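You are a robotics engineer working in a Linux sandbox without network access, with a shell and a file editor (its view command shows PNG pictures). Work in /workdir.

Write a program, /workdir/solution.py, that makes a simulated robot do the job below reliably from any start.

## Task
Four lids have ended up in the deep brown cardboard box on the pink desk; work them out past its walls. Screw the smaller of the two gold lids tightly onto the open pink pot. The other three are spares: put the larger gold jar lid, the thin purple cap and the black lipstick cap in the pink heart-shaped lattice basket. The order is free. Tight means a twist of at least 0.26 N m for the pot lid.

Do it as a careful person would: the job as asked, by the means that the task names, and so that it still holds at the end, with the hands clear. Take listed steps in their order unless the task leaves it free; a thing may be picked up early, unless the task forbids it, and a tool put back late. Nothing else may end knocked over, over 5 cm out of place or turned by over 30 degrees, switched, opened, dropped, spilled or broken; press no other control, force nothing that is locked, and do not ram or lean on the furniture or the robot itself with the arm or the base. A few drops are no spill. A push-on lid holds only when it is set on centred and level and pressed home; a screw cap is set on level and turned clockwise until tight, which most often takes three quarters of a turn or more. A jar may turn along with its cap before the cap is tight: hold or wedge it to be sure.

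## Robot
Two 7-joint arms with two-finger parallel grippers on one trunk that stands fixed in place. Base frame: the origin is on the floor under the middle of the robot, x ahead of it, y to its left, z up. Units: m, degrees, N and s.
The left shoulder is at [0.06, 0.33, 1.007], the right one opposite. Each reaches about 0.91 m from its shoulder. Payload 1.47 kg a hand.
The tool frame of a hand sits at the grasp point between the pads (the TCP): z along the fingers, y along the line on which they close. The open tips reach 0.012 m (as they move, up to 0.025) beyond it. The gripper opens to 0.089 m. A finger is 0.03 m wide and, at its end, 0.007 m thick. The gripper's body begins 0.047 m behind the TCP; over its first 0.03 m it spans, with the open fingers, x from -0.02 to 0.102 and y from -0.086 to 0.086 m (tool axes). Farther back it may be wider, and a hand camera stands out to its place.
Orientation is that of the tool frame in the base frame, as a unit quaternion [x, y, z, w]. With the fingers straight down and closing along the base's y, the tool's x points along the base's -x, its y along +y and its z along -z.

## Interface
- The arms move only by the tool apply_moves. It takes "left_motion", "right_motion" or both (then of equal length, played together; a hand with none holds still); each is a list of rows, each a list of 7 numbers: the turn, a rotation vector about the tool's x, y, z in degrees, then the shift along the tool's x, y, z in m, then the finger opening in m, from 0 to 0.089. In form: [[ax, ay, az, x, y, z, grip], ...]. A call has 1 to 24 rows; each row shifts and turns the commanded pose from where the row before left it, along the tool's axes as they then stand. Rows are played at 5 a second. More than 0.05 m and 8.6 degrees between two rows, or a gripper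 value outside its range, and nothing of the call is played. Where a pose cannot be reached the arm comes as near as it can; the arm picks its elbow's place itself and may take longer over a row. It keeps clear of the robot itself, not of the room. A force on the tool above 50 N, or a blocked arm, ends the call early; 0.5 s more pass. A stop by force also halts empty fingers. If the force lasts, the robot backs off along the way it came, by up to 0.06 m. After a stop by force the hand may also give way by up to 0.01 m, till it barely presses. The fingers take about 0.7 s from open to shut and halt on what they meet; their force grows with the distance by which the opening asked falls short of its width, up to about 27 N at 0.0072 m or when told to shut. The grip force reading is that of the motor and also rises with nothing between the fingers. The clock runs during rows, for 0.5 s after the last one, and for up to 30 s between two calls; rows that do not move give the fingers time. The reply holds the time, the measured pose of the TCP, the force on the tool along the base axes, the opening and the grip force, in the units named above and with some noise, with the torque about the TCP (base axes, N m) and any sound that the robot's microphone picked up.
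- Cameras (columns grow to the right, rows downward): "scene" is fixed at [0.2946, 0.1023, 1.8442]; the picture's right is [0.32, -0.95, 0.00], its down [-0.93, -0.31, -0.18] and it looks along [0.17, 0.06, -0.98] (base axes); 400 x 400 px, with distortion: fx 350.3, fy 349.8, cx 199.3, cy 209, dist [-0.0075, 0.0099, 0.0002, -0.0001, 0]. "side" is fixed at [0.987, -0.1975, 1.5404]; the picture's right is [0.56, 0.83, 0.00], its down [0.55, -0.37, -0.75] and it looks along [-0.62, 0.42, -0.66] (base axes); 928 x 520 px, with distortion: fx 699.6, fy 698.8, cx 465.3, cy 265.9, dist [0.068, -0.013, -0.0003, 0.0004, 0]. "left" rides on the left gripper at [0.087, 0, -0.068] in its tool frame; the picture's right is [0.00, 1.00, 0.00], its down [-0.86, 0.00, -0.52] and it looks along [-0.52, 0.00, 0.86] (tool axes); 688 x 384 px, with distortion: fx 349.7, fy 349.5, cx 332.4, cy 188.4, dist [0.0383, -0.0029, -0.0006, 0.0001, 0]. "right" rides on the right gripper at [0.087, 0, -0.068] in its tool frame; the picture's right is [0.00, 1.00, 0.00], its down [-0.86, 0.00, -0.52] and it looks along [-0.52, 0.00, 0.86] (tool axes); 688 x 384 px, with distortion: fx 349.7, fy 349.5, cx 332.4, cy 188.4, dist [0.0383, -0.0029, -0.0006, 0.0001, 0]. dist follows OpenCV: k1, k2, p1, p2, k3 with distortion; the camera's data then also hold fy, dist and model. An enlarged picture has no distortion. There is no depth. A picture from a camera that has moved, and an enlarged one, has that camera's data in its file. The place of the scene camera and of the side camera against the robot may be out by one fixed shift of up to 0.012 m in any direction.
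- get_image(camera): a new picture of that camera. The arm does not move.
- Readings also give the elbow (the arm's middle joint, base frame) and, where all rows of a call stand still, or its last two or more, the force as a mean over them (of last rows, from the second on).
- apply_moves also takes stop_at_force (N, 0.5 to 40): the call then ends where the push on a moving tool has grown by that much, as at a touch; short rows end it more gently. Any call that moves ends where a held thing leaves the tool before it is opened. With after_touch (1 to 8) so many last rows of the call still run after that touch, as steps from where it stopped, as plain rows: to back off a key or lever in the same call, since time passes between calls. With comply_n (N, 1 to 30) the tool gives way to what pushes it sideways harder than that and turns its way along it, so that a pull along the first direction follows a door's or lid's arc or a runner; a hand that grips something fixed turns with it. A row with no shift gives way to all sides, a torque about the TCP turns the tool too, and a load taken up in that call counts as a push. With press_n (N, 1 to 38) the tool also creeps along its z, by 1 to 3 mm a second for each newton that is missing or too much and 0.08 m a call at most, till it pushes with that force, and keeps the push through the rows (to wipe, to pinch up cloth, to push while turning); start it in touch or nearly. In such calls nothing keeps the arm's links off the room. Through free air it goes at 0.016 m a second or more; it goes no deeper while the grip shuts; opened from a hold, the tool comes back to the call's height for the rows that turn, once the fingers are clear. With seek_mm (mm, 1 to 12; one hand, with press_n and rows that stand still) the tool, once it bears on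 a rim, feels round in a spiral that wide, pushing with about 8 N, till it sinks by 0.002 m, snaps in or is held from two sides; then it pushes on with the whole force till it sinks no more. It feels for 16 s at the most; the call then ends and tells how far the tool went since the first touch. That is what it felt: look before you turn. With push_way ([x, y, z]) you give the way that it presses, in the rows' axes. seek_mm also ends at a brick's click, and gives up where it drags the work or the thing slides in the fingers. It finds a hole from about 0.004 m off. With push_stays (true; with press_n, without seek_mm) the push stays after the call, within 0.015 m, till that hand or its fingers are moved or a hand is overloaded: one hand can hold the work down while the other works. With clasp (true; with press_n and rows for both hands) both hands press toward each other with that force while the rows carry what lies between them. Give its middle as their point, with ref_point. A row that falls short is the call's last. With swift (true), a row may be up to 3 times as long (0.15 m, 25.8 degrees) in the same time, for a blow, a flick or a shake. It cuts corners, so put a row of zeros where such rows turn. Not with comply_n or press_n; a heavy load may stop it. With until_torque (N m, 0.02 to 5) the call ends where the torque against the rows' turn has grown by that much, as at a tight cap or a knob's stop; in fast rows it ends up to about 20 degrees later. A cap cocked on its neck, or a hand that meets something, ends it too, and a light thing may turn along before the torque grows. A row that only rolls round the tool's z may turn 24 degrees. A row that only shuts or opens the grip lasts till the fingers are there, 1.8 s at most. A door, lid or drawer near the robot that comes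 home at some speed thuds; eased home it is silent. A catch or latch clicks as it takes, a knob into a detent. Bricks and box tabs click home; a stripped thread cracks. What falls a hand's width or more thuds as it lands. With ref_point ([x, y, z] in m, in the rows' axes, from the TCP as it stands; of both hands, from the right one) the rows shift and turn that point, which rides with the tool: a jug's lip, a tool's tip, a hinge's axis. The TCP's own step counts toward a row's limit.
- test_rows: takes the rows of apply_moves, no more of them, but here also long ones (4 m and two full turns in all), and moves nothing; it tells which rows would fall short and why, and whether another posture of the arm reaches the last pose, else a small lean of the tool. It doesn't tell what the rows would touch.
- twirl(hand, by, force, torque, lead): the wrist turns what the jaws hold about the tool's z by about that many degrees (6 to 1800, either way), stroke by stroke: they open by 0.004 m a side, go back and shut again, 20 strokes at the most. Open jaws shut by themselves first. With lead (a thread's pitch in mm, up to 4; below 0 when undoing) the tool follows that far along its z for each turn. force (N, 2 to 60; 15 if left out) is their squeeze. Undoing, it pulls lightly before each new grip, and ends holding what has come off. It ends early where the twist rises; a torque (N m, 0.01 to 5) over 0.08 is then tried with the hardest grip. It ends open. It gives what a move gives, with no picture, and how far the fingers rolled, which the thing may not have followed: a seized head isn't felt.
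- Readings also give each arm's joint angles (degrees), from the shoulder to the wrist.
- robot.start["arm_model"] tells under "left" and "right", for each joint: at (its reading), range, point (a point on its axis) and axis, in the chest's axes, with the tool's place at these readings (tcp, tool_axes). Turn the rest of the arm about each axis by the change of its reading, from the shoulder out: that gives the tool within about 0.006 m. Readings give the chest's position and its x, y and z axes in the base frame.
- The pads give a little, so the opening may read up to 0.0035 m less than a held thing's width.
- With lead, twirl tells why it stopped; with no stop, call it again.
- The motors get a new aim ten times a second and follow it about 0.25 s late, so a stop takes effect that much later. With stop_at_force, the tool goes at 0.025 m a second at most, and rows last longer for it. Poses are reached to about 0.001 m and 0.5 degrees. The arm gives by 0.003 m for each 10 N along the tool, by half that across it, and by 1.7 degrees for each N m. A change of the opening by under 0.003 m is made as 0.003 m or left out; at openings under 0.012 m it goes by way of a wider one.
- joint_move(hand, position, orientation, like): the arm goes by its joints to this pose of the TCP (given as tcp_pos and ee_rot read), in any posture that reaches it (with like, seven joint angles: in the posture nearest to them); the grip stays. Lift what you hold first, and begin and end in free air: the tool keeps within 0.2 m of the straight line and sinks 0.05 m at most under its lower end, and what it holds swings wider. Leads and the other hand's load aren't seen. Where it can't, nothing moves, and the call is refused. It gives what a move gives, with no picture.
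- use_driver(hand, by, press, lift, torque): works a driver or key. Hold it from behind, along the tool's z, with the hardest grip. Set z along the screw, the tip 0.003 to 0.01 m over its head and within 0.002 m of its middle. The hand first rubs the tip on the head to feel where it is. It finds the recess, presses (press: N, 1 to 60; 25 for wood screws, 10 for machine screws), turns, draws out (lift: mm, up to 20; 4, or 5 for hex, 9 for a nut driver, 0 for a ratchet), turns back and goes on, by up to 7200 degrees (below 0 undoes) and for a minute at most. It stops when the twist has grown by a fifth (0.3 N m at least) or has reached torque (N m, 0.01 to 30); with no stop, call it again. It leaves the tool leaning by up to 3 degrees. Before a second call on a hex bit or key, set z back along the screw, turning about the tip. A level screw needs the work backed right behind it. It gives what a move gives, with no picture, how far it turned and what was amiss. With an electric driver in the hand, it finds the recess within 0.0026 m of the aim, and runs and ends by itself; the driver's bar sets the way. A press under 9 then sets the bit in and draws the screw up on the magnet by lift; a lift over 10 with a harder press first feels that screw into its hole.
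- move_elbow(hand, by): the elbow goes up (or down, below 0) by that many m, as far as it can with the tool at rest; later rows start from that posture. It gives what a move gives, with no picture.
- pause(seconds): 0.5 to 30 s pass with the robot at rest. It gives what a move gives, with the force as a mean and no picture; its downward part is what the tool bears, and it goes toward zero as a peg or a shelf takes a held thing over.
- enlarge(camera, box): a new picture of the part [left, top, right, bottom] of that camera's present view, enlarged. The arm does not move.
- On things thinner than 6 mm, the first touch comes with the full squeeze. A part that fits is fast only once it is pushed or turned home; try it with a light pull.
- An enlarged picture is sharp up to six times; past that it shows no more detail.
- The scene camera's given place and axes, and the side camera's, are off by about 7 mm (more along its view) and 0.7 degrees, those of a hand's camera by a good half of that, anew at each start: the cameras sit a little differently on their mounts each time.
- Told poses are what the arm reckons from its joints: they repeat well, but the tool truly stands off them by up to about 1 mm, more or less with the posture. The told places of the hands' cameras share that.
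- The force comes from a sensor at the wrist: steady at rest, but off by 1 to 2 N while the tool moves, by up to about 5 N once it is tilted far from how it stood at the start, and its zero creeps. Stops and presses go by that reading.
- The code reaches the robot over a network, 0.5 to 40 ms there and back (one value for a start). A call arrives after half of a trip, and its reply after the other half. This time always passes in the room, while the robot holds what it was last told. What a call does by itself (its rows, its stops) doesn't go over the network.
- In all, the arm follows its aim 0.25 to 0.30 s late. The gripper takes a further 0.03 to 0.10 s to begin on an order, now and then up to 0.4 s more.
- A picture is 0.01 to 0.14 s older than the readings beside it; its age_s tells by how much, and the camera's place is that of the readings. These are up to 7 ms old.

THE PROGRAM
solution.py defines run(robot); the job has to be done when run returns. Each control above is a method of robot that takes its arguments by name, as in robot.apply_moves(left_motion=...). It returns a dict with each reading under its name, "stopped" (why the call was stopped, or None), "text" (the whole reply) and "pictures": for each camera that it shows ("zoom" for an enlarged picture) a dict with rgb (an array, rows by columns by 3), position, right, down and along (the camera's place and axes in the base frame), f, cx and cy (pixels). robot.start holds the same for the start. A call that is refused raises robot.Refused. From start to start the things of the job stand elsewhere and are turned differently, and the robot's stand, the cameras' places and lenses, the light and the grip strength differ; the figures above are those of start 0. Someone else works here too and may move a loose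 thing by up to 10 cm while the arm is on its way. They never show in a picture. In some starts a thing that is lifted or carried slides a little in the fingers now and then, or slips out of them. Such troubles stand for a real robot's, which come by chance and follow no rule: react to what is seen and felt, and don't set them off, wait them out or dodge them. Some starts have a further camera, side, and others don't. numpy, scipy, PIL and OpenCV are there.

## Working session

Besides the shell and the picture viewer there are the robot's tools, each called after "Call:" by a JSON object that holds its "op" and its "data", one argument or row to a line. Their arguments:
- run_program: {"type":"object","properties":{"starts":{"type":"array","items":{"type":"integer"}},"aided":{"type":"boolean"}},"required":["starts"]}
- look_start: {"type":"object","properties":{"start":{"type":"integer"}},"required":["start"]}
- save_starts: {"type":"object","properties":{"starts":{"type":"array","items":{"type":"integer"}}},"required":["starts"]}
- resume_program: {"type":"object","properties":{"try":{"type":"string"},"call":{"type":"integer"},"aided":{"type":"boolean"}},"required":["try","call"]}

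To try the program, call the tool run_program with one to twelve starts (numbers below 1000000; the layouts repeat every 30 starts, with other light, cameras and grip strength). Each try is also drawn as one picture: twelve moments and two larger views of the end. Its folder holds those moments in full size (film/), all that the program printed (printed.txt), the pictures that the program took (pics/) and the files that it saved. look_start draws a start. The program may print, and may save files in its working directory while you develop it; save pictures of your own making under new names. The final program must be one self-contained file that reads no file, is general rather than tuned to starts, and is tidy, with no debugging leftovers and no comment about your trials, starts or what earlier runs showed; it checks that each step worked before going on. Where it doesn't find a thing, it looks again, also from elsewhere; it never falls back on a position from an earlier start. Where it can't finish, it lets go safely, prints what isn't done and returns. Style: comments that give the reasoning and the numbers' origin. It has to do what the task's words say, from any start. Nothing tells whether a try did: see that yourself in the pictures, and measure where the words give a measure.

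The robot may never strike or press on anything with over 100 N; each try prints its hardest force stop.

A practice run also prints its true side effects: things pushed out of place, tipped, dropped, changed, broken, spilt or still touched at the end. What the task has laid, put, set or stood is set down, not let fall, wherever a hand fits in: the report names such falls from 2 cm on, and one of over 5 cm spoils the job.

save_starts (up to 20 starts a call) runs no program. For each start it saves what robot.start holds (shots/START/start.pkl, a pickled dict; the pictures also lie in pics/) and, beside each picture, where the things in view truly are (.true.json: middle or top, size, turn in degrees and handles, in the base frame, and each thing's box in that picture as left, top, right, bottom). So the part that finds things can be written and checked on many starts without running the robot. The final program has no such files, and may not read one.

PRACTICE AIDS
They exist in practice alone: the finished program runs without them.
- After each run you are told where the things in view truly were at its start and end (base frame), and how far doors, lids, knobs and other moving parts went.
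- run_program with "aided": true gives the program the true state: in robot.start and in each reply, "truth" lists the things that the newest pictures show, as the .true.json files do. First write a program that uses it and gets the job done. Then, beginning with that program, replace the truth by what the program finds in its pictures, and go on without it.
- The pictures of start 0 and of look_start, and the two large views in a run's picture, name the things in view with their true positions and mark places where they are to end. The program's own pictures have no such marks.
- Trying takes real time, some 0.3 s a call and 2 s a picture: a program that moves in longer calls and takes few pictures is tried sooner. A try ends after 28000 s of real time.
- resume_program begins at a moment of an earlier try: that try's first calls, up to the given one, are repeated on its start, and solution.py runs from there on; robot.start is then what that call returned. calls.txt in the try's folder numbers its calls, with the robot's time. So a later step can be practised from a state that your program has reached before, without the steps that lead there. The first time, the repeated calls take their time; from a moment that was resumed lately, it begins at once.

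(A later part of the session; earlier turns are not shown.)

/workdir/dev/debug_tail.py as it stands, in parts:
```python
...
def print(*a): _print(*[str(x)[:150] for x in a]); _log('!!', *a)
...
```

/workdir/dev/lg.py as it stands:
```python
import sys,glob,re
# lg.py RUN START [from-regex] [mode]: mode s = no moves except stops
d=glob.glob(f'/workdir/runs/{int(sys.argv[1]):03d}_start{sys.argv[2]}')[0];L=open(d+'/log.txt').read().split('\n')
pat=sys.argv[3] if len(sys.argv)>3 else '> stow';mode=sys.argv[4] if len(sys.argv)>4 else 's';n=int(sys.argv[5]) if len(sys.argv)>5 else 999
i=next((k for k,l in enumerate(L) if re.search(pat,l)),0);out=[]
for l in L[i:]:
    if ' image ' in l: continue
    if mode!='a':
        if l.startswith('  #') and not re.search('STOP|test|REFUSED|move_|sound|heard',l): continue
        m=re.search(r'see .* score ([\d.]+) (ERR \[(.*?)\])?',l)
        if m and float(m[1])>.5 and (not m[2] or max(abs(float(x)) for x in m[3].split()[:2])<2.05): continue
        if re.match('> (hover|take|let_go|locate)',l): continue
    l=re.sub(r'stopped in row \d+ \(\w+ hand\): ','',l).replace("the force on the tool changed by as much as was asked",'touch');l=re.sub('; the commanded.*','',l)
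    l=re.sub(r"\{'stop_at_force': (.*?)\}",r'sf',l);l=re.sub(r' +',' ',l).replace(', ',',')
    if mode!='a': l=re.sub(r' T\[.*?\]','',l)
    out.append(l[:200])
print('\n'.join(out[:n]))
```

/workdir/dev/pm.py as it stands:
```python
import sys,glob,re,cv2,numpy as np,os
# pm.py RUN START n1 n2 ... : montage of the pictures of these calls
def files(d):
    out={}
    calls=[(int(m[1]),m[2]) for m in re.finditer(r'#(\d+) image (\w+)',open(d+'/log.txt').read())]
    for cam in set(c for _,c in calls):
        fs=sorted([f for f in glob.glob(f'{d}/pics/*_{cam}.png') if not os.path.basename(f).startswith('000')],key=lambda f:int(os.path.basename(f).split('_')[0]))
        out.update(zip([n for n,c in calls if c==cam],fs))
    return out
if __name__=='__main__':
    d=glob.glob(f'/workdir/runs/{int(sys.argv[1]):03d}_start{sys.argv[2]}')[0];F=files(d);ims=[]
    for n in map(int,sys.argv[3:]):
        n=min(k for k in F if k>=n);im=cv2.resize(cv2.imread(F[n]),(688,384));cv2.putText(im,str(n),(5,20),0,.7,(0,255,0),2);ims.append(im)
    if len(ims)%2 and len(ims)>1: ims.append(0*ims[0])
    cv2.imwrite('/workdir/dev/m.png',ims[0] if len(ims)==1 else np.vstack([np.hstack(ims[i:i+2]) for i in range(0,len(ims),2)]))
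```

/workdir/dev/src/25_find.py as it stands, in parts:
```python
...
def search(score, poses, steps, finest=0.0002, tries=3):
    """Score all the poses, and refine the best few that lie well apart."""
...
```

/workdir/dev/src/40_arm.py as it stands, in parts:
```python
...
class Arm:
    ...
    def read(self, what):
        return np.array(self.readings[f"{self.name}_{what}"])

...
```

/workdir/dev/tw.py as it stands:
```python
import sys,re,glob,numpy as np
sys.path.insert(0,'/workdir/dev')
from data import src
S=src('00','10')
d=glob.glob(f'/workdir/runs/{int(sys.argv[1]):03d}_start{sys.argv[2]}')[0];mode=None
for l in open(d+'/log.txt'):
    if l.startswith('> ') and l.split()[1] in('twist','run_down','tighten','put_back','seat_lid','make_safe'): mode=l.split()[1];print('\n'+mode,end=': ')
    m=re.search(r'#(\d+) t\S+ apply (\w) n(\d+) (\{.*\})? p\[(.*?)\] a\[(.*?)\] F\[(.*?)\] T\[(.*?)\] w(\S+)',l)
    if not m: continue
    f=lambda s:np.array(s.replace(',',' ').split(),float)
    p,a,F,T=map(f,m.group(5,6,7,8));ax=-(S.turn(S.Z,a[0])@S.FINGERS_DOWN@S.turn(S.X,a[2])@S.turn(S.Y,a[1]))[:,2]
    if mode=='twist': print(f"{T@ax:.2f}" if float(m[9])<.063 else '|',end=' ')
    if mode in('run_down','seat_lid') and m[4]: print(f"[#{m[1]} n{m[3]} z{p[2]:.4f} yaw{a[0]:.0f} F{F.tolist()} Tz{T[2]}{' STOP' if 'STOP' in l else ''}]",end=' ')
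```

Call:
{"op": "run_program", "data": {
  "starts": [10,0,9,25,20,1],
  "aided": true
}}

```text
start 10: the program ran to its end; ended at 620 s after 355 calls; force stops 0; side effects: none; picture: runs/021_start10/film.png
truly, at the start (base frame, m): rose balm pot middle [0.552, -0.189, 0.797], turned 122.0 degrees; jar lid middle [0.745, -0.13, 0.786], turned -90.0 degrees; lattice basket top [0.813, 0.187, 0.779], turned -90.0 degrees; lipstick cap middle [0.685, -0.18, 0.8], turned -90.0 degrees; marker cap middle [0.675, -0.12, 0.808], turned -90.0 degrees; gold hair clip middle [0.545, 0.032, 0.78], turned -2.0 degrees
truly, at the end (base frame, m): rose balm pot middle [0.556, -0.189, 0.797], turned 115.0 degrees; jar lid middle [0.65, 0.096, 0.808], turned 119.0 degrees; lattice basket top [0.808, 0.19, 0.779], turned -88.0 degrees; lipstick cap middle [0.833, 0.213, 0.8], turned 81.0 degrees; marker cap middle [0.814, 0.176, 0.808], turned 158.0 degrees
truly, parts that move: calculator clear key slides from 0 (shut) to 3 (open) mm: -0 at the start, -0 to -0 on the way, -0 at the end; calculator one key slides from 0 (shut) to 3 (open) mm: -0 at the start, -0 to -0 on the way, -0 at the end; calculator four key slides from 0 (shut) to 3 (open) mm: -0 at the start, -0 to -0 on the way, -0 at the end; calculator seven key slides from 0 (shut) to 3 (open) mm: -0 at the start, -0 to -0 on the way, -0 at the end; calculator zero key slides from 0 (shut) to 3 (open) mm: -0 at the start, -0 to -0 on the way, -0 at the end; calculator two key slides from 0 (shut) to 3 (open) mm: -0 at the start, -0 to -0 on the way, -0 at the end; calculator five key slides from 0 (shut) to 3 (open) mm: -0 at the start, -0 to -0 on the way, -0 at the end;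 pink desk upper left drawer slides from 0 (shut) to 220 (open) mm: 0 at the start, 0 to 0 on the way, 0 at the end
put the jar lid in the basket: the hand has no room at the basket
put the jar lid in the basket: the hand has no room at the basket
put the jar lid in the basket: the fingers did not get down beside the jar lid
NOT DONE: put the jar lid in the basket
put the purple cap in the basket: the fingers did not get down beside the purple cap
put the purple cap in the basket: the left arm cannot take up the planned pose
put the purple cap in the basket: the purple cap slipped out of the fingers
NOT DONE: put the purple cap in the basket

start 0: the program ran to its end; ended at 414 s after 260 calls; force stops 1, the hardest at 50 N; side effects: none; picture: runs/021_start0/film.png
truly, at the start (base frame, m): rose balm pot middle [0.397, -0.086, 0.797], turned 96.0 degrees; jar lid middle [0.595, 0.07, 0.786], turned -90.0 degrees; lattice basket top [0.663, 0.387, 0.779], turned -90.0 degrees; lipstick cap middle [0.535, 0.02, 0.8], turned -90.0 degrees; marker cap middle [0.525, 0.08, 0.808], turned -90.0 degrees; gold hair clip middle [0.395, 0.232, 0.78], turned -2.0 degrees; finger ring middle [0.479, 0.251, 0.798], turned -79.0 degrees; finger ring middle [0.477, 0.282, 0.798], turned -84.0 degrees; finger ring middle [0.477, 0.313, 0.798], turned -93.0 degrees; finger ring middle [0.522, 0.257, 0.798], turned -82.0 degrees; finger ring middle [0.518, 0.284, 0.798], turned -81.0 degrees; finger ring middle [0.477, 0.344, 0.798], turned -94.0 degrees; finger ring middle [0.519, 0.314, 0.798], turned -80.0 degrees; finger ring middle [0.475, 0.371, 0.798], turned -78.0 degrees; ring tray middle [0.496, 0.329, 0.791], turned -87.0 degrees; finger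 ring middle [0.514, 0.347, 0.798], turned -79.0 degrees
truly, at the end (base frame, m): rose balm pot middle [0.399, -0.086, 0.797], turned 89.0 degrees; jar lid middle [0.664, 0.404, 0.786], turned 57.0 degrees; lattice basket top [0.663, 0.387, 0.779], turned -89.0 degrees; lipstick cap middle [0.549, -0.078, 0.79], turned 111.0 degrees; marker cap middle [0.662, 0.352, 0.808], turned 88.0 degrees; finger ring middle [0.477, 0.344, 0.798], turned -94.0 degrees; finger ring middle [0.477, 0.313, 0.798], turned -93.0 degrees; finger ring middle [0.475, 0.371, 0.798], turned -78.0 degrees; finger ring middle [0.477, 0.282, 0.798], turned -84.0 degrees; finger ring middle [0.471, 0.402, 0.798], turned -88.0 degrees; finger ring middle [0.479, 0.251, 0.798], turned -79.0 degrees; gold hair clip middle [0.395, 0.232, 0.78], turned -2.0 degrees; finger ring middle [0.514, 0.347, 0.798], turned -79.0 degrees; finger ring middle [0.512, 0.372, 0.798], turned -92.0 degrees; finger ring middle [0.519, 0.314, 0.798], turned -80.0 degrees; finger ring middle [0.518, 0.284, 0.798], turned -81.0 degrees
truly, parts that move: pink desk upper left drawer slides from 0 (shut) to 220 (open) mm: 0 at the start, 0 to 0 on the way, 0 at the end; card terminal ok key slides from 0 (shut) to 3 (open) mm: -0 at the start, -0 to -0 on the way, -0 at the end; calculator seven key slides from 0 (shut) to 3 (open) mm: -0 at the start, -0 to -0 on the way, -0 at the end; calculator clear key slides from 0 (shut) to 3 (open) mm: -0 at the start, -0 to -0 on the way, -0 at the end; calculator one key slides from 0 (shut) to 3 (open) mm: -0 at the start, -0 to -0 on the way, -0 at the end; calculator four key slides from 0 (shut) to 3 (open) mm: -0 at the start, -0 to -0 on the way, -0 at the end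; calculator zero key slides from 0 (shut) to 3 (open) mm: -0 at the start, -0 to -0 on the way, -0 at the end; calculator two key slides from 0 (shut) to 3 (open) mm: -0 at the start, -0 to -0 on the way, -0 at the end
put the lipstick cap in the basket: the lipstick cap slipped out of the fingers
put the lipstick cap in the basket: stopped in row 12 (left hand): the force on the tool passed its limit at 50 N (the readings are from after the sto
put the lipstick cap in the basket: the fingers did not get down beside the lipstick cap
NOT DONE: put the lipstick cap in the basket

start 9: the program ran to its end; ended at 234 s after 147 calls; force stops 0; side effects: none; picture: runs/021_start9/film.png
truly, at the start (base frame, m): rose balm pot middle [0.376, -0.036, 0.797], turned 148.0 degrees; jar lid middle [0.545, 0.07, 0.786], turned -90.0 degrees; lattice basket top [0.613, 0.387, 0.779], turned -90.0 degrees; lipstick cap middle [0.485, 0.02, 0.8], turned -90.0 degrees; marker cap middle [0.475, 0.08, 0.808], turned -90.0 degrees; finger ring middle [0.429, 0.251, 0.798], turned -79.0 degrees; gold hair clip middle [0.345, 0.232, 0.78], turned -2.0 degrees; finger ring middle [0.427, 0.282, 0.798], turned -84.0 degrees; finger ring middle [0.472, 0.257, 0.798], turned -82.0 degrees; finger ring middle [0.427, 0.313, 0.798], turned -93.0 degrees; finger ring middle [0.468, 0.284, 0.798], turned -81.0 degrees; finger ring middle [0.469, 0.314, 0.798], turned -80.0 degrees; finger ring middle [0.427, 0.344, 0.798], turned -94.0 degrees; ring tray middle [0.446, 0.329, 0.791], turned -87.0 degrees; finger ring middle [0.464, 0.347, 0.798], turned -79.0 degrees; finger ring middle [0.425, 0.371, 0.798], turned -78.0 degrees
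truly, at the end (base frame, m): rose balm pot middle [0.378, -0.036, 0.797], turned 145.0 degrees; jar lid middle [0.545, 0.07, 0.786], turned -90.0 degrees; lattice basket top [0.613, 0.387, 0.779], turned -90.0 degrees; lipstick cap middle [0.485, 0.02, 0.8], turned -90.0 degrees; marker cap middle [0.475, 0.08, 0.808], turned -90.0 degrees; pot lid middle [0.378, -0.036, 0.817], turned -83.0 degrees; open mailing box middle [0.52, 0.02, 0.82], turned -90.0 degrees; pink desk upper left drawer middle [0.481, -0.049, 0.671], slid to 0.0 (shut 0.0, open 0.22); gold hair clip middle [0.345, 0.232, 0.78], turned -2.0 degrees; finger ring middle [0.429, 0.251, 0.798], turned -79.0 degrees; finger ring middle [0.472, 0.257, 0.798], turned -82.0 degrees; finger ring middle [0.427, 0.282, 0.798], turned -84.0 degrees; pink desk lower left drawer middle [0.481, -0.05, 0.582], slid to 0.0 (shut 0.0, open 0.22); finger ring middle [0.468, 0.284, 0.798], turned -81.0 degrees; finger ring middle [0.427, 0.313, 0.798], turned -93.0 degrees; flower brooch middle [0.592, 0.245, 0.78], turned -90.0 degrees
truly, parts that move: card terminal ok key slides from 0 (shut) to 3 (open) mm: -0 at the start, -0 to -0 on the way, -0 at the end; calculator seven key slides from 0 (shut) to 3 (open) mm: -0 at the start, -0 to -0 on the way, -0 at the end; calculator clear key slides from 0 (shut) to 3 (open) mm: -0 at the start, -0 to -0 on the way, -0 at the end; calculator one key slides from 0 (shut) to 3 (open) mm: -0 at the start, -0 to -0 on the way, -0 at the end; calculator four key slides from 0 (shut) to 3 (open) mm: -0 at the start, -0 to -0 on the way, -0 at the end; calculator zero key slides from 0 (shut) to 3 (open) mm: -0 at the start, -0 to -0 on the way, -0 at the end; calculator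 two key slides from 0 (shut) to 3 (open) mm: -0 at the start, -0 to -0 on the way, -0 at the end; calculator five key slides from 0 (shut) to 3 (open) mm: -0 at the start, -0 to -0 on the way, -0 at the end

start 25: the program ran to its end; ended at 239 s after 147 calls; force stops 0; side effects: none; picture: runs/021_start25/film.png
truly, at the start (base frame, m): rose balm pot middle [0.426, -0.045, 0.797], turned -7.0 degrees; jar lid middle [0.595, 0.02, 0.786], turned -90.0 degrees; lattice basket top [0.663, 0.337, 0.779], turned -90.0 degrees; lipstick cap middle [0.535, -0.03, 0.8], turned -90.0 degrees; marker cap middle [0.525, 0.03, 0.808], turned -90.0 degrees; gold hair clip middle [0.395, 0.182, 0.78], turned -2.0 degrees; finger ring middle [0.479, 0.202, 0.798], turned -79.0 degrees; finger ring middle [0.477, 0.232, 0.798], turned -84.0 degrees; finger ring middle [0.477, 0.263, 0.798], turned -93.0 degrees; finger ring middle [0.522, 0.207, 0.798], turned -82.0 degrees; finger ring middle [0.477, 0.294, 0.798], turned -94.0 degrees; finger ring middle [0.518, 0.234, 0.798], turned -81.0 degrees; finger ring middle [0.519, 0.264, 0.798], turned -80.0 degrees; finger ring middle [0.475, 0.321, 0.798], turned -78.0 degrees; ring tray middle [0.496, 0.279, 0.791], turned -87.0 degrees; finger ring middle [0.513, 0.297, 0.798], turned -79.0 degrees
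truly, at the end (base frame, m): rose balm pot middle [0.43, -0.044, 0.797], turned -12.0 degrees; jar lid middle [0.595, 0.02, 0.786], turned -90.0 degrees; lattice basket top [0.663, 0.337, 0.779], turned -90.0 degrees; lipstick cap middle [0.535, -0.03, 0.8], turned -90.0 degrees; marker cap middle [0.525, 0.03, 0.808], turned -90.0 degrees; pot lid middle [0.43, -0.044, 0.817], turned -85.0 degrees; open mailing box middle [0.57, -0.03, 0.82], turned -90.0 degrees; gold hair clip middle [0.395, 0.182, 0.78], turned -2.0 degrees; finger ring middle [0.479, 0.202, 0.798], turned -79.0 degrees; finger ring middle [0.522, 0.207, 0.798], turned -82.0 degrees; finger ring middle [0.477, 0.232, 0.798], turned -84.0 degrees; finger ring middle [0.518, 0.234, 0.798], turned -81.0 degrees; finger ring middle [0.477, 0.263, 0.798], turned -93.0 degrees; finger ring middle [0.519, 0.264, 0.798], turned -80.0 degrees; flower brooch middle [0.642, 0.195, 0.78], turned -90.0 degrees; ring tray middle [0.496, 0.279, 0.791], turned -87.0 degrees
truly, parts that move: card terminal ok key slides from 0 (shut) to 3 (open) mm: -0 at the start, -0 to -0 on the way, -0 at the end; calculator seven key slides from 0 (shut) to 3 (open) mm: -0 at the start, -0 to -0 on the way, -0 at the end; calculator clear key slides from 0 (shut) to 3 (open) mm: -0 at the start, -0 to -0 on the way, -0 at the end; calculator one key slides from 0 (shut) to 3 (open) mm: -0 at the start, -0 to -0 on the way, -0 at the end; calculator four key slides from 0 (shut) to 3 (open) mm: -0 at the start, -0 to -0 on the way, -0 at the end; calculator zero key slides from 0 (shut) to 3 (open) mm: -0 at the start, -0 to -0 on the way, -0 at the end; calculator two key slides from 0 (shut) to 3 (open) mm: -0 at the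 start, -0 to -0 on the way, -0 at the end; calculator five key slides from 0 (shut) to 3 (open) mm: -0 at the start, -0 to -0 on the way, -0 at the end

start 20: the program ran to its end; ended at 292 s after 183 calls; force stops 0; side effects: none; picture: runs/021_start20/film.png
truly, at the start (base frame, m): rose balm pot middle [0.374, 0.013, 0.797], turned 173.0 degrees; jar lid middle [0.545, 0.07, 0.786], turned -90.0 degrees; lattice basket top [0.613, 0.387, 0.779], turned -90.0 degrees; lipstick cap middle [0.485, 0.02, 0.8], turned -90.0 degrees; marker cap middle [0.475, 0.08, 0.808], turned -90.0 degrees; open mailing box middle [0.52, 0.02, 0.82], turned -90.0 degrees; pot lid middle [0.55, -0.04, 0.786], turned -90.0 degrees; finger ring middle [0.429, 0.251, 0.798], turned -79.0 degrees; gold hair clip middle [0.345, 0.232, 0.78], turned -2.0 degrees; finger ring middle [0.427, 0.282, 0.798], turned -84.0 degrees; finger ring middle [0.427, 0.313, 0.798], turned -93.0 degrees; finger ring middle [0.472, 0.257, 0.798], turned -82.0 degrees; finger ring middle [0.468, 0.284, 0.798], turned -81.0 degrees; finger ring middle [0.427, 0.344, 0.798], turned -94.0 degrees; finger ring middle [0.469, 0.314, 0.798], turned -80.0 degrees; finger ring middle [0.425, 0.371, 0.798], turned -78.0 degrees
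truly, at the end (base frame, m): rose balm pot middle [0.38, 0.026, 0.797], turned -160.0 degrees; jar lid middle [0.545, 0.07, 0.786], turned -90.0 degrees; lattice basket top [0.613, 0.387, 0.779], turned -90.0 degrees; lipstick cap middle [0.485, 0.02, 0.8], turned -90.0 degrees; marker cap middle [0.475, 0.08, 0.808], turned -90.0 degrees; pot lid middle [0.38, 0.026, 0.817], turned -58.0 degrees; open mailing box middle [0.52, 0.02, 0.82], turned -90.0 degrees; gold hair clip middle [0.345, 0.232, 0.78], turned -2.0 degrees; finger ring middle [0.429, 0.251, 0.798], turned -79.0 degrees; finger ring middle [0.472, 0.257, 0.798], turned -82.0 degrees; pink desk upper left drawer middle [0.481, -0.049, 0.671], slid to 0.0 (shut 0.0, open 0.22); finger ring middle [0.427, 0.282, 0.798], turned -84.0 degrees; finger ring middle [0.468, 0.284, 0.798], turned -81.0 degrees; finger ring middle [0.427, 0.313, 0.798], turned -93.0 degrees; finger ring middle [0.469, 0.314, 0.798], turned -80.0 degrees; flower brooch middle [0.592, 0.245, 0.78], turned -90.0 degrees
truly, parts that move: pink desk upper left drawer slides from 0 (shut) to 220 (open) mm: 0 at the start, 0 to 0 on the way, 0 at the end; card terminal ok key slides from 0 (shut) to 3 (open) mm: -0 at the start, -0 to -0 on the way, -0 at the end; calculator seven key slides from 0 (shut) to 3 (open) mm: -0 at the start, -0 to -0 on the way, -0 at the end; calculator clear key slides from 0 (shut) to 3 (open) mm: -0 at the start, -0 to -0 on the way, -0 at the end; calculator one key slides from 0 (shut) to 3 (open) mm: -0 at the start, -0 to -0 on the way, -0 at the end; calculator four key slides from 0 (shut) to 3 (open) mm: -0 at the start, -0 to -0 on the way, -0 at the end; calculator zero key slides from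 0 (shut) to 3 (open) mm: -0 at the start, -0 to -0 on the way, -0 at the end; calculator two key slides from 0 (shut) to 3 (open) mm: -0 at the start, -0 to -0 on the way, -0 at the end
pot: the pot lid slipped out of the fingers

start 1: the program ran to its end; ended at 212 s after 133 calls; force stops 0; side effects: none; picture: runs/021_start1/film.png
truly, at the start (base frame, m): rose balm pot middle [0.441, -0.032, 0.797], turned 54.0 degrees; jar lid middle [0.645, 0.02, 0.786], turned -90.0 degrees; lattice basket top [0.713, 0.337, 0.779], turned -90.0 degrees; lipstick cap middle [0.585, -0.03, 0.8], turned -90.0 degrees; marker cap middle [0.575, 0.03, 0.808], turned -90.0 degrees; gold hair clip middle [0.445, 0.182, 0.78], turned -2.0 degrees; open mailing box middle [0.62, -0.03, 0.82], turned -90.0 degrees; finger ring middle [0.529, 0.201, 0.798], turned -79.0 degrees; finger ring middle [0.527, 0.232, 0.798], turned -84.0 degrees; finger ring middle [0.527, 0.263, 0.798], turned -93.0 degrees; finger ring middle [0.527, 0.294, 0.798], turned -94.0 degrees; finger ring middle [0.525, 0.321, 0.798], turned -78.0 degrees; pot lid middle [0.65, -0.09, 0.786], turned -90.0 degrees
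truly, at the end (base frame, m): rose balm pot middle [0.447, -0.029, 0.797], turned 44.0 degrees; jar lid middle [0.645, 0.02, 0.786], turned -90.0 degrees; lattice basket top [0.713, 0.337, 0.779], turned -90.0 degrees; lipstick cap middle [0.585, -0.03, 0.8], turned -90.0 degrees; marker cap middle [0.575, 0.03, 0.808], turned -90.0 degrees; pot lid middle [0.447, -0.029, 0.817], turned 55.0 degrees; open mailing box middle [0.62, -0.03, 0.82], turned -90.0 degrees; gold hair clip middle [0.445, 0.182, 0.78], turned -2.0 degrees; finger ring middle [0.529, 0.201, 0.798], turned -79.0 degrees; finger ring middle [0.572, 0.207, 0.798], turned -82.0 degrees; finger ring middle [0.527, 0.232, 0.798], turned -84.0 degrees; finger ring middle [0.568, 0.234, 0.798], turned -81.0 degrees; finger ring middle [0.527, 0.263, 0.798], turned -93.0 degrees; finger ring middle [0.569, 0.264, 0.798], turned -80.0 degrees; ring tray middle [0.546, 0.279, 0.791], turned -87.0 degrees; finger ring middle [0.527, 0.294, 0.798], turned -94.0 degrees
truly, parts that move: card terminal ok key slides from 0 (shut) to 3 (open) mm: -0 at the start, -0 to -0 on the way, -0 at the end; calculator seven key slides from 0 (shut) to 3 (open) mm: -0 at the start, -0 to -0 on the way, -0 at the end; calculator clear key slides from 0 (shut) to 3 (open) mm: -0 at the start, -0 to -0 on the way, -0 at the end; calculator one key slides from 0 (shut) to 3 (open) mm: -0 at the start, -0 to -0 on the way, -0 at the end; calculator four key slides from 0 (shut) to 3 (open) mm: -0 at the start, -0 to -0 on the way, -0 at the end; calculator zero key slides from 0 (shut) to 3 (open) mm: -0 at the start, -0 to -0 on the way, -0 at the end; calculator two key slides from 0 (shut) to 3 (open) mm: -0 at the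 start, -0 to -0 on the way, -0 at the end; calculator five key slides from 0 (shut) to 3 (open) mm: -0 at the start, -0 to -0 on the way, -0 at the end
```

```bash
cd /workdir; for s in 9 25 20 1 10 0; do echo "== $s"; python3 dev/tw.py 21 $s | grep -E "twist|run_down|seat" | cut -c1-330; done
```

```text
== 9
seat_lid: [#77 n12 z0.8360 yaw208 F[0.4, -0.6, 0.2] Tz-0.01 STOP] [#78 n4 z0.8360 yaw208 F[-1.0, -1.4, 2.9] Tz-0.01] 
run_down: [#81 n3 z0.8456 yaw208 F[-0.2, -0.3, 0.0] Tz-0.02] [#82 n9 z0.8332 yaw208 F[0.2, -0.3, 0.2] Tz-0.01] [#84 n9 z0.8329 yaw148 F[-1.3, -0.4, 8.4] Tz0.02] 
twist: | | -0.00 0.08 | | -0.01 0.03 | | -0.00 0.10 | | 0.00 0.05 | | 0.01 -0.13 0.25 0.26 | | -0.00 0.29 0.34 0.38 | | -0.08 | | 
== 25
seat_lid: [#77 n12 z0.8372 yaw213 F[0.3, 0.2, -1.2] Tz0.0 STOP] [#78 n4 z0.8357 yaw212 F[0.5, -0.2, 5.0] Tz0.0] 
run_down: [#81 n3 z0.8428 yaw213 F[0.1, 0.0, -0.1] Tz0.0] [#82 n7 z0.8339 yaw213 F[-0.2, 0.0, 0.0] Tz-0.01] [#84 n9 z0.8335 yaw153 F[0.7, -1.6, 8.6] Tz0.03] 
twist: | | 0.00 -0.02 | | -0.00 0.06 | | -0.00 0.02 | | -0.02 -0.04 | | -0.00 -0.13 0.14 | | -0.02 0.21 0.24 0.32 0.37 | | -0.01 | | 
== 20
seat_lid: [#77 n12 z0.8351 yaw212 F[-0.3, 0.5, 0.4] Tz0.01 STOP] [#78 n4 z0.8350 yaw212 F[-2.7, -0.2, 5.0] Tz-0.03] 
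run_down: [#81 n3 z0.8443 yaw212 F[-0.2, 0.2, 0.1] Tz0.0] [#82 n8 z0.8339 yaw213 F[0.0, 0.3, 0.0] Tz0.01] [#84 n10 z0.8333 yaw143 F[-1.4, -0.9, 7.6] Tz0.05] 
twist: | | 0.03 0.19 | | 0.03 0.13 | | 0.02 0.15 | | 0.03 0.14 | | 0.03 -0.10 0.23 0.28 0.33 0.33 0.41 | | 0.04 | | 
twist: | | 0.05 -0.37 0.43 | | 0.03 | | 
== 1
seat_lid: [#78 n12 z0.8389 yaw3 F[0.4, 0.1, 0.5] Tz0.01 STOP] [#79 n4 z0.8384 yaw3 F[0.9, 0.1, 3.3] Tz0.02] 
run_down: [#82 n4 z0.8468 yaw3 F[0.2, 0.1, 0.1] Tz0.0] [#83 n9 z0.8340 yaw3 F[0.5, 0.3, 0.0] Tz-0.02] [#85 n23 z0.8321 yaw163 F[0.9, 0.2, 7.6] Tz0.03] 
twist: | | 0.01 0.12 | | 0.02 -0.15 0.24 0.25 0.29 0.33 0.42 | | 0.02 | | 
== 10
seat_lid: [#297 n12 z0.8405 yaw341 F[0.1, -0.2, 0.8] Tz0.0 STOP] [#298 n4 z0.8403 yaw341 F[-0.2, -0.3, 3.6] Tz0.0] [#301 n8 z0.8363 yaw341 F[0.8, -0.2, 0.0] Tz-0.01 STOP] [#302 n4 z0.8362 yaw341 F[-1.7, -0.9, 4.2] Tz-0.03] 
run_down: [#305 n3 z0.8433 yaw341 F[0.4, -0.1, 0.2] Tz-0.01] [#306 n7 z0.8329 yaw341 F[0.3, -0.2, 0.0] Tz-0.01] [#308 n23 z0.8314 yaw141 F[1.7, 0.0, 9.1] Tz0.03] 
twist: | | -0.12 0.03 | | -0.11 -0.23 0.16 0.16 0.26 0.33 | | -0.12 | | 
== 0
seat_lid: [#203 n12 z0.8424 yaw2 F[-0.2, -0.1, -0.1] Tz0.0 STOP] [#204 n4 z0.8360 yaw2 F[-0.1, 0.1, 0.1] Tz0.01] 
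run_down: [#207 n3 z0.8459 yaw1 F[-0.1, 0.0, -0.1] Tz0.0] [#208 n8 z0.8343 yaw1 F[-0.2, 0.1, 0.1] Tz0.0] [#210 n23 z0.8323 yaw161 F[-2.2, 0.4, 7.8] Tz0.04] 
twist: | | -0.00 0.07 | | -0.00 -0.14 0.22 0.24 0.27 0.32 0.36 | | -0.02 | | 
```

```bash
cd /workdir; python3 dev/lg.py 21 0 '> pick left lipstick' s 32; echo; python3 dev/lg.py 21 20 '> twist' s 30
```

```text
mode full
 mount [-0.0007 0.0012 -0.0029 0.0011 -0.0005 -0.0055]
 #24 t31.0 move_ l n0 {'by': 0.15} p[0.4351,0.2307,1.0084] a[165. 31. 0.] F[0.0,-0.7,-0.1] w0.0888 g0.0 J7 12.7 e[-0.07 0.41 1.26] 
 mount [-0.0009 -0.003 -0.0035 -0.0018 0.0093 -0.0014]
 see pot [0.7922 0.1886 0.7961 0. 0. ] score 0.50 ERR [395.2 274.6 -0.9] tilt 0 yaw 96.0
 see pot [ 0.3957 -0.0822 0.7961 0. 0. ] score 0.60 ERR [-1.3 3.8 -0.9] tilt 0 yaw 96.0
 level 0.7741 [0.5697 0.0204 0.8191]
> stow jar lid
 see basket [ 0.6639 0.3879 0.7741 179.875 0. ] score 0.44 ERR [ 0.9 0.9 -61.9] tilt 0 yaw -90.0
> pick left jar lid 
 plan_grasp [0.5988 0.0721 0.8019] [210. 30. 0.] room 0.0031 None
> slide left jar lid 
 plan_shift [ 0.0091 -0.0139 0. ]
 plan_slide [0.5938 0.0725 0.8164] [180. 0. 0.] room 0.0120 [ 0.0127 -0.0193 0. ]
 #64 t83.2 apply l n11 sf p[0.594,0.0718,0.8178] a[180. 0. 0.] F[0.3,0.2,0.5] w0.0 g21.2 J7 20.0 e[0.23 0.22 1.22] STOP touch
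 level +0.0014 -> 0.7755
 plan_grasp [0.6088 0.0564 0.8033] [202. 30. 0.] room 0.0094 None
 plan_grasp [0.6088 0.0564 0.8033] [202. 30. 0.] room 0.0094 None
 #77 t106.8 apply l n12 sf p[0.6085,0.0561,0.7973] a[202. 30. 0.] F[0.1,-0.4,0.4] w0.0888 g0.0 J7 86.1 e[0.21 0.19 1.23] STOP touch
 level -0.0006 -> 0.7749
 plan_stowing [0.6529 0.3993 0.8314] [ 0. -1. 12.] room 0.0028 None
 see basket [0.6645 0.3879 0.7749 0. 0. ] score 0.42 ERR [ 1.5 0.9 -61.1] tilt 0 yaw -90.0
 #86 t128.4 apply l n16 sf p[0.6545,0.3997,0.8291] a[ 0. -2. 12.] F[-0.7,-0.3,0.1] w0.0817 g26.1 J7 171.0 e[0.26 0.27 1.22] H[-1. 0.3 -2.8]/34/34 STOP touch
 see jar lid [0.6645 0.4063 0.7859 0. 0. ] score 0.58 ERR [ 0.5 2.3 -0.1] tilt 0 yaw 57.0
 see basket [ 0.6635 0.3882 0.7749 180.375 0. ] score 0.46 ERR [ 0.5 1.2 -61.1] tilt 0 yaw -89.0
> stow lipstick cap
> pick left lipstick cap 
 plan_grasp [0.5358 0.0206 0.8309] [159. 0. 0.] room 0.0120 None
 plan_grasp [0.5358 0.0206 0.8309] [159. 0. 0.] room 0.0120 None
 plan_stowing [0.665 0.3514 0.8312] [348. -1. -3.] room 0.0036 None
 #105 t159.5 apply l n24 p[0.561,0.0851,1.0052] a[197. 0. 1.] F[-0.2,0.0,-0.1] w0.0 g21.2 J7 41.0 e[0.17 0.27 1.28] H[-62.6 115.1 186.3]/90/1 STOP the held thing left the tool
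!! put the lipstick cap in the basket: the lipstick cap slipped out of the fingers

> twist left 
> regrip left 
> regrip left 
> regrip left 
> regrip left 
> regrip left 
 #126 t203.4 apply l n10 {'until_torque': 0.15} p[0.3611,0.0404,0.852] a[228. -25. 13.] F[0.3,0.0,0.6] w0.0608 g26.9 J7 43.0 e[0.09 0.31 1.3 ] H[ 0.3 -0.2 3. ]/28/28 STOP the torque grew by the amount
> regrip left 
> put_back left
 #137 t219.1 apply l n10 p[0.3761,0.0133,0.8624] a[197. -1. 1.] F[-0.2,0.1,0.1] w0.0 g22.4 J7 61.7 e[0.11 0.28 1.3 ] H[ 7.5 -12.9 31.3]/0/1 STOP the held thing left the tool
!! pot: the pot lid slipped out of the fingers
> make_safe 
> close_pot 
> tighten 
 plan_tightening [0.3782 0.0276 0.8339] [204. 0. 0.] room 0.0115 [(array([0.3677,0.0537,0.852 ]),array([240.,-27.,6.])),(array([0.3581,0.0246,0.8157]),array([252.,62.,0.]))]
> grip_lid left 
 #159 t254.8 move_ r n0 {'by': 0.15} p[0.3184,-0.1017,0.8861] a[252. 62. 0.] F[-0.3,0.2,0.1] w0.0728 g0.0 J7 -141.2 e[-0.03 -0.37 1.29] 
> twist left 
> regrip left 
 #169 t269.7 apply l n10 {'until_torque': 0.15} p[0.3686,0.0534,0.8522] a[239. -27. 6.] F[-0.7,1.4,1.5] w0.0603 g27.1 J7 55.1 e[0.1 0.31 1.3 ] H[-0.5 -0.4 3.2]/28/28 STOP the torque grew by the amount
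> regrip left 
> put_back left
 #178 t283.8 apply l n13 sf p[0.3812,0.0262,0.8354] a[204. 0. -0.] F[-0.2,-0.2,0.3] w0.0603 g27.4 J7 69.4 e[0.13 0.28 1.29] H[-0.6 -0.2 3.9]/0/0 STOP touch
cpu 25
```

```bash
cd /workdir; python3 dev/lg.py 21 0 '#105 ' a 48 | cut -c1-190
```

```text
 #105 t159.5 apply l n24 p[0.561,0.0851,1.0052] a[197. 0. 1.] F[-0.2,0.0,-0.1] T[-0.01,-0.04,0.0] w0.0 g21.2 J7 41.0 e[0.17 0.27 1.28] H[-62.6 115.1 186.3]/90/1 STOP the held thing left the 
!! put the lipstick cap in the basket: the lipstick cap slipped out of the fingers
> make_safe 
 #106 t161.3 apply l n3 p[0.5612,0.0855,1.0051] a[197. 0. 1.] F[-0.5,0.0,-0.2] T[0.0,-0.07,0.0] w0.0888 g0.0 J7 41.0 e[0.17 0.27 1.28] 
> stow lipstick cap
> locate left lipstick cap
 #108 t163.6 apply l n9 p[0.5254,0.1013,0.9972] a[154. 31. 0.] F[-0.3,-0.3,-0.1] T[0.04,-0.03,0.02] w0.0888 g0.1 J7 2.0 e[0.06 0.34 1.3 ] 
 see lipstick cap [ 0.3266 -0.1001 0.7859 -2.625 90. ] score 0.46 ERR [-222.4 -21.1 -4.1] tilt 90 yaw 111.0
 #111 t166.9 apply l n13 p[0.578,0.1008,0.9989] a[224. 11. -0.] F[-0.1,-0.3,0.0] T[0.04,0.0,0.01] w0.0888 g0.0 J7 75.0 e[0.17 0.27 1.28] 
 see lipstick cap [ 0.5396 0.2329 0.7859 9.375 90. ] score 0.56 ERR [ -9.4 311.9 -4.1] tilt 90 yaw 111.0
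 #114 t170.1 apply l n11 p[0.501,0.2414,0.9972] a[168. 31. -0.] F[-0.2,-0.6,-0.3] T[0.08,-0.05,0.05] w0.0888 g0.1 J7 11.9 e[0. 0.38 1.29] 
 see lipstick cap [ 0.4845 0.3546 0.7859 34.5 90. ] score 0.62 ERR [-64.5 433.6 -4.1] tilt 90 yaw 111.0
 see purple cap [0.5257 0.0812 0.8084 0. 0. ] score 0.88 ERR [0.7 1.2 0.4] tilt 0 yaw -90.0
> pick left lipstick cap 
 plan_grasp [0.4845 0.3546 0.8029] [214. 0. 0.] room 0.0120 None
> hover left lipstick cap 
 plan_grasp [0.4845 0.3546 0.8029] [214. 0. 0.] room 0.0120 None
 #117 t175.0 apply l n12 p[0.4844,0.3549,0.915] a[215. -0. -0.] F[-0.1,0.0,-0.1] T[0.01,-0.01,0.0] w0.0888 g0.0 J7 33.1 e[0.09 0.34 1.3 ] 
 see lipstick cap [ 0.4891 0.3552 0.7859 25. 90. ] score 0.27 ERR [-59.9 434.2 -4.1] tilt 90 yaw 111.0
 see lipstick cap [ 0.4808 0.3004 0.7859 147.75 90. ] score 0.52 ERR [-68.2 379.4 -4.1] tilt 90 yaw 111.0
> locate left lipstick cap
 #120 t178.1 apply l n12 p[0.4405,0.3018,0.9963] a[176. 31. -0.] F[-0.2,-0.5,-0.3] T[0.06,-0.04,0.04] w0.0888 g0.1 J7 16.4 e[-0.08 0.4 1.26] 
 see lipstick cap [ 0.4802 0.3041 0.7859 146. 90. ] score 0.25 ERR [-68.8 383.1 -4.1] tilt 90 yaw 111.0
 see lipstick cap [ 0.4773 0.3577 0.7859 93. 90. ] score 0.62 ERR [-71.7 436.7 -4.1] tilt 90 yaw 111.0
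 see lipstick cap [ 0.4837 0.4766 0.7859 24.75 90. ] score 0.55 ERR [-65.3 555.6 -4.1] tilt 90 yaw 111.0
 #123 t180.9 apply l n8 p[0.447,0.4643,0.9973] a[199. 31. -0.] F[-0.1,-0.6,0.0] T[0.07,-0.01,0.06] w0.0888 g0.0 J7 21.0 e[-0.07 0.37 1.27] 
 see lipstick cap [ 0.4842 0.5502 0.7859 159.375 90. ] score 0.61 ERR [-64.8 629.2 -4.1] tilt 90 yaw 111.0
 plan_grasp [0.4842 0.5502 0.8029] [159. 0. 0.] room 0.0120 None
 #126 t185.1 apply l n12 p[0.4848,0.551,0.9164] a[159. 0. -1.] F[-1.0,-0.9,4.0] T[0.22,-0.15,0.01] w0.0899 g1.5 J7 -53.3 e[0.14 0.34 1.29] 
 see lipstick cap [ 0.4795 0.5483 0.7859 150.875 90. ] score 0.00 ERR [-69.5 627.3 -4.1] tilt 90 yaw 111.0
 see lipstick cap [ 0.5258 0.5585 0.7859 161.25 90. ] score 0.59 ERR [-23.2 637.5 -4.1] tilt 90 yaw 111.0
> locate left lipstick cap
 #129 t188.2 apply l n12 p[0.4909,0.5415,0.9954] a[206. 31. 1.] F[0.0,-0.4,-0.1] T[0.04,-0.01,0.03] w0.0888 g0.1 J7 19.3 e[0. 0.38 1.3 ] 
 see lipstick cap [ 0.5268 0.5637 0.7859 158. 90. ] score 0.33 ERR [-22.2 642.7 -4.1] tilt 90 yaw 111.0
 plan_grasp [0.5258 0.5585 0.8029] [161. 0. 0.] room 0.0120 None
 #132 t192.4 apply l n12 p[0.5292,0.5629,0.9291] a[161. 0. -2.] F[1.1,-1.5,2.4] T[0.09,-0.01,-0.07] w0.0892 g0.0 J7 -55.4 e[0.19 0.32 1.28] STOP the force on the tool passed its limit at 50 
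!! put the lipstick cap in the basket: the force on the tool passed its limit at 50 N (the readings are from after the stop)
> make_safe 
> stow lipstick cap
> locate left lipstick cap
 #134 t195.2 apply l n11 p[0.4903,0.5419,0.996] a[207. 31. 0.] F[-0.1,-0.6,0.0] T[0.06,-0.01,0.05] w0.0888 g0.1 J7 22.4 e[-0. 0.38 1.29] 
 see lipstick cap [ 0.5319 0.5607 0.7859 167.5 90. ] score 0.26 ERR [-17.1 639.7 -4.1] tilt 90 yaw 111.0
 see lipstick cap [ 0.5238 0.4237 0.7859 4.125 90. ] score 0.56 ERR [-25.2 502.7 -4.1] tilt 90 yaw 111.0
 #137 t197.4 apply l n7 p[0.4846,0.4165,0.9965] a[191. 31. -0.] F[-0.3,-0.5,-0.1] T[0.07,-0.04,0.04] w0.0888 g0.0 J7 22.2 e[-0.04 0.39 1.28] 
 see lipstick cap [ 0.5127 0.3583 0.7859 93.375 90. ] score 0.60 ERR [-36.3 437.3 -4.1] tilt 90 yaw 111.0
 see lipstick cap [ 0.5029 0.5347 0.7859 154.125 90. ] score 0.60 ERR [-46.1 613.7 -4.1] tilt 90 yaw 111.0
 see basket [ 0.6635 0.3876 0.7749 -179.375 0. ] score 0.28 ERR [ 0.5 0.6 -4.1] tilt None yaw -89.0
 see jar lid [0.663 0.4038 0.7859 0. 0. ] score 0.35 ERR [-1. -0.2 -0.1] tilt 0 yaw 57.0
```

```bash
cd /workdir; python3 - <<'E'
import glob,re
for f in sorted(glob.glob('runs/0[12]*/log.txt')):
    L=open(f).read().split('\n');n=0
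    for i,l in enumerate(L):
        if l.startswith('> take'):
            n+=1;nm=l[7:];t0=None
        m=re.search(r'#(\d+) t(\S+) apply . n(\d+).* p\[(.*?)\]',l)
        if m and n:
            if t0 is None: t0=float(m[2]);p0=m[4]
            if 'left the tool' in l: print(f[5:16],'take',n,nm,'after',round(float(m[2])-t0,1),'s from',p0,'at',m[4],re.search(r'H\[.*?\]\S*',l) and re.search(r'H\[.*?\]\S*',l)[0])
E
python3 dev/lg.py 21 10 '> bring_closer' s 75 | grep -v -E "plan_grasp|level|see basket" | cut -c1-170
```

```text
017_start0/ take 2  left jar lid after 5.2 s from 0.6092, 0.0528, 0.8021 at 0.6221, 0.1476, 1.0046 None
018_start9/ take 2  right pot lid after 26.7 s from 0.5223, -0.0297, 0.8025 at 0.3763, -0.0355, 0.9152 None
021_start0/ take 2  left lipstick cap after 4.4 s from 0.5356, 0.0201, 0.8307 at 0.561, 0.0851, 1.0052 H[-62.6 115.1 186.3]/90/1
021_start10 take 3  left jar lid after 22.2 s from 0.5673, -0.0379, 0.7971 at 0.7228, 0.1492, 1.005 H[  46.6 -141.8  147.6]/180/28
021_start10 take 8  left purple cap after 15.3 s from 0.5607, -0.0448, 0.8435 at 0.8091, 0.1752, 0.9287 H[27.5 -0.6 76.6]/1/3
021_start20 take 3  left pot lid after 70.4 s from 0.3765, 0.0127, 0.8332 at 0.3761, 0.0133, 0.8624 H[  7.5 -12.9  31.3]/0/1
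> bring_closer right jar lid
> pick right jar lid 
> slide right jar lid 
 plan_shift [-0.0078 -0.0139 0. ]
 plan_slide [ 0.7326 -0.1277 0.8166] [117. 0. 0.] room 0.0120 [-0.0109 -0.0192 0. ]
 see jar lid [ 0.7457 -0.1286 0.7854 0. 0. ] score 0.50 ERR [ 0.7 1.4 -0.6] tilt 0 yaw -90.0
 #66 t93.3 apply r n12 sf p[0.733,-0.1267,0.8169] a[117. -0. 0.] F[0.0,-0.2,0.2] w0.0 g22.6 J7 82.3 e[ 0.33 -0.26 1.11] STOP touch
 #80 t123.1 apply r n12 sf p[0.7391,-0.1435,0.7907] a[36. 0. -0.] F[0.1,-0.5,0.5] w0.0888 g0.3 J7 157.5 e[ 0.33 -0.25 1.1 ] STOP touch
 plan_setting_down [ 0.5605 -0.0354 0.7922] [100. -0. 0.] room 0.0120 None
> put_back right
 #87 t140.9 apply r n14 sf p[0.5607,-0.0343,0.7922] a[101. -0. 0.] F[0.2,0.0,0.4] w0.0815 g27.6 J7 112.5 e[ 0.24 -0.24 1.22] H[ 2.2 -0. -0.3]/0/0 STOP touch
 see purple cap [ 0.666 -0.1146 0.8082 0. 0. ] score 0.00 ERR [-9. 5.4 0.2] tilt 0 yaw -90.0
 see purple cap [ 0.6789 -0.1241 0.7867 144.375 90. ] score 0.72 ERR [ 3.9 -4.1 -21.3] tilt 0 yaw -90.0
> pick left jar lid 
 #100 t164.3 apply l n11 sf p[0.5691,-0.0373,0.7914] a[174. 16. 0.] F[-0.2,0.0,0.3] w0.0888 g0.0 J7 34.1 e[0.2 0.17 1.21] STOP touch
 plan_stowing [0.8269 0.2039 0.817 ] [357. -18. -11.] room -0.0022 None
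!! put the jar lid in the basket: the hand has no room at the basket
> make_safe 
> put_back left
 #106 t178.3 apply l n14 sf p[0.5673,-0.0375,0.7967] a[173. 16. -0.] F[-0.1,0.2,0.2] w0.0815 g27.8 J7 34.6 e[0.2 0.18 1.22] H[-0.1 0.4 -0. ]/0/0 STOP touch
> stow jar lid
 see purple cap [ 0.6815 -0.1256 0.7874 142.875 90. ] score 0.85 ERR [ 6.5 -5.6 -20.6] tilt 0 yaw -90.0
> pick left jar lid 
 #117 t197.2 apply l n11 sf p[0.569,-0.0389,0.7913] a[174. 16. -0.] F[0.0,0.5,0.5] w0.0888 g0.1 J7 35.5 e[0.21 0.17 1.21] STOP touch
 plan_stowing [0.7994 0.1996 0.8166] [ 1. -16. 11.] room -0.0018 None
 #126 t216.9 apply l n8 sf p[0.7975,0.2005,0.8739] a[ 1. -16. 11.] F[0.8,0.4,0.4] w0.0809 g26.1 J7 170.6 e[0.31 0.17 1.02] H[1.7 0.1 8.4]/30/34 STOP touch
 plan_stowing [0.7687 0.1979 0.8167] [ 13. -19. 2.] room -0.0033 None
!! put the jar lid in the basket: the hand has no room at the basket
> make_safe 
> put_back left
 #127 t219.2 move_ l n0 {'by': 0.15} p[0.7966,0.2001,0.874] a[ 1. -16. 11.] F[0.5,-0.5,-0.1] w0.0809 g26.2 J7 174.9 e[0.31 0.18 1.08] H[2.2 0.2 9.5]/30/34 
 #129 t221.9 apply l n24 p[0.7228,0.1492,1.005] a[318. -6. 17.] F[0.2,0.2,-0.1] w0.0 g22.6 J7 134.7 e[0.24 0.15 1.17] H[ 46.6 -141.8 147.6]/180/28 STOP the held thing lef
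> stow jar lid
 see jar lid [0.643 0.0926 0.7823 0. 0. ] score 0.78 ERR [ -7. -3.4 -25.7] tilt 180 yaw 119.0
> pick left jar lid 
 see jar lid [0.6428 0.1049 0.7823 0. 0. ] score 0.00 ERR [ -7.2 8.9 -25.7] tilt 180 yaw 119.0
 see jar lid [0.6541 0.1081 0.7823 0. 0. ] score 0.48 ERR [ 4.1 12.1 -25.7] tilt 180 yaw 119.0
 see jar lid [0.6456 0.0992 0.7823 0. 0. ] score 0.39 ERR [ -4.4 3.2 -25.7] tilt 180 yaw 119.0
 #147 t249.6 apply l n6 sf p[0.6507,0.0879,0.8232] a[94. 16. 0.] F[-0.1,0.6,0.9] w0.0888 g0.3 J7 -92.8 e[0.25 0.2 1.2 ] STOP touch
!! put the jar lid in the basket: the fingers did not get down beside the jar lid
> make_safe 
!! NOT DONE: put the jar lid in the basket
> stow lipstick cap
 see purple cap [ 0.689 -0.1194 0.7873 139.375 90. ] score 0.00 ERR [ 14. 0.6 -20.7] tilt 0 yaw -90.0
> bring_closer right lipstick cap
> pick right lipstick cap 
 plan_setting_down [ 0.5606 -0.0349 0.8265] [159. 0. 0.] room 0.0120 None
> put_back right
 #165 t283.1 apply r n13 sf p[0.5611,-0.0342,0.8264] a[159. 0. 0.] F[0.3,-0.1,0.6] w0.0215 g27.8 J7 47.5 e[ 0.22 -0.22 1.23] H[0.3 0.6 0.2]/0/0 STOP touch
 see purple cap [ 0.6654 -0.1141 0.8088 0. 0. ] score 0.00 ERR [-9.6 5.9 0.8] tilt 0 yaw -90.0
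 see purple cap [ 0.6799 -0.1237 0.7873 144. 90. ] score 0.78 ERR [ 4.9 -3.7 -20.7] tilt 0 yaw -90.0
> pick left lipstick cap 
 see lipstick cap [ 0.5611 -0.0356 0.7963 0. 0. ] score 0.41 ERR [ 0.1 -0.6 0.3] tilt 0 yaw -90.0
 plan_stowing [0.827 0.215 0.8308] [ 5. -18. -2.] room 0.0027 None
 #188 t328.3 apply l n16 sf p[0.827,0.2145,0.8308] a[ 6. -18. -2.] F[0.2,0.5,0.4] w0.0211 g28.0 J7 174.1 e[0.33 0.2 1.03] H[ 0.5 -0. -0.4]/3/3 STOP touch
```

```bash
cd /workdir; python3 dev/pm.py 21 0 109 112
```

```text
(no output)
```

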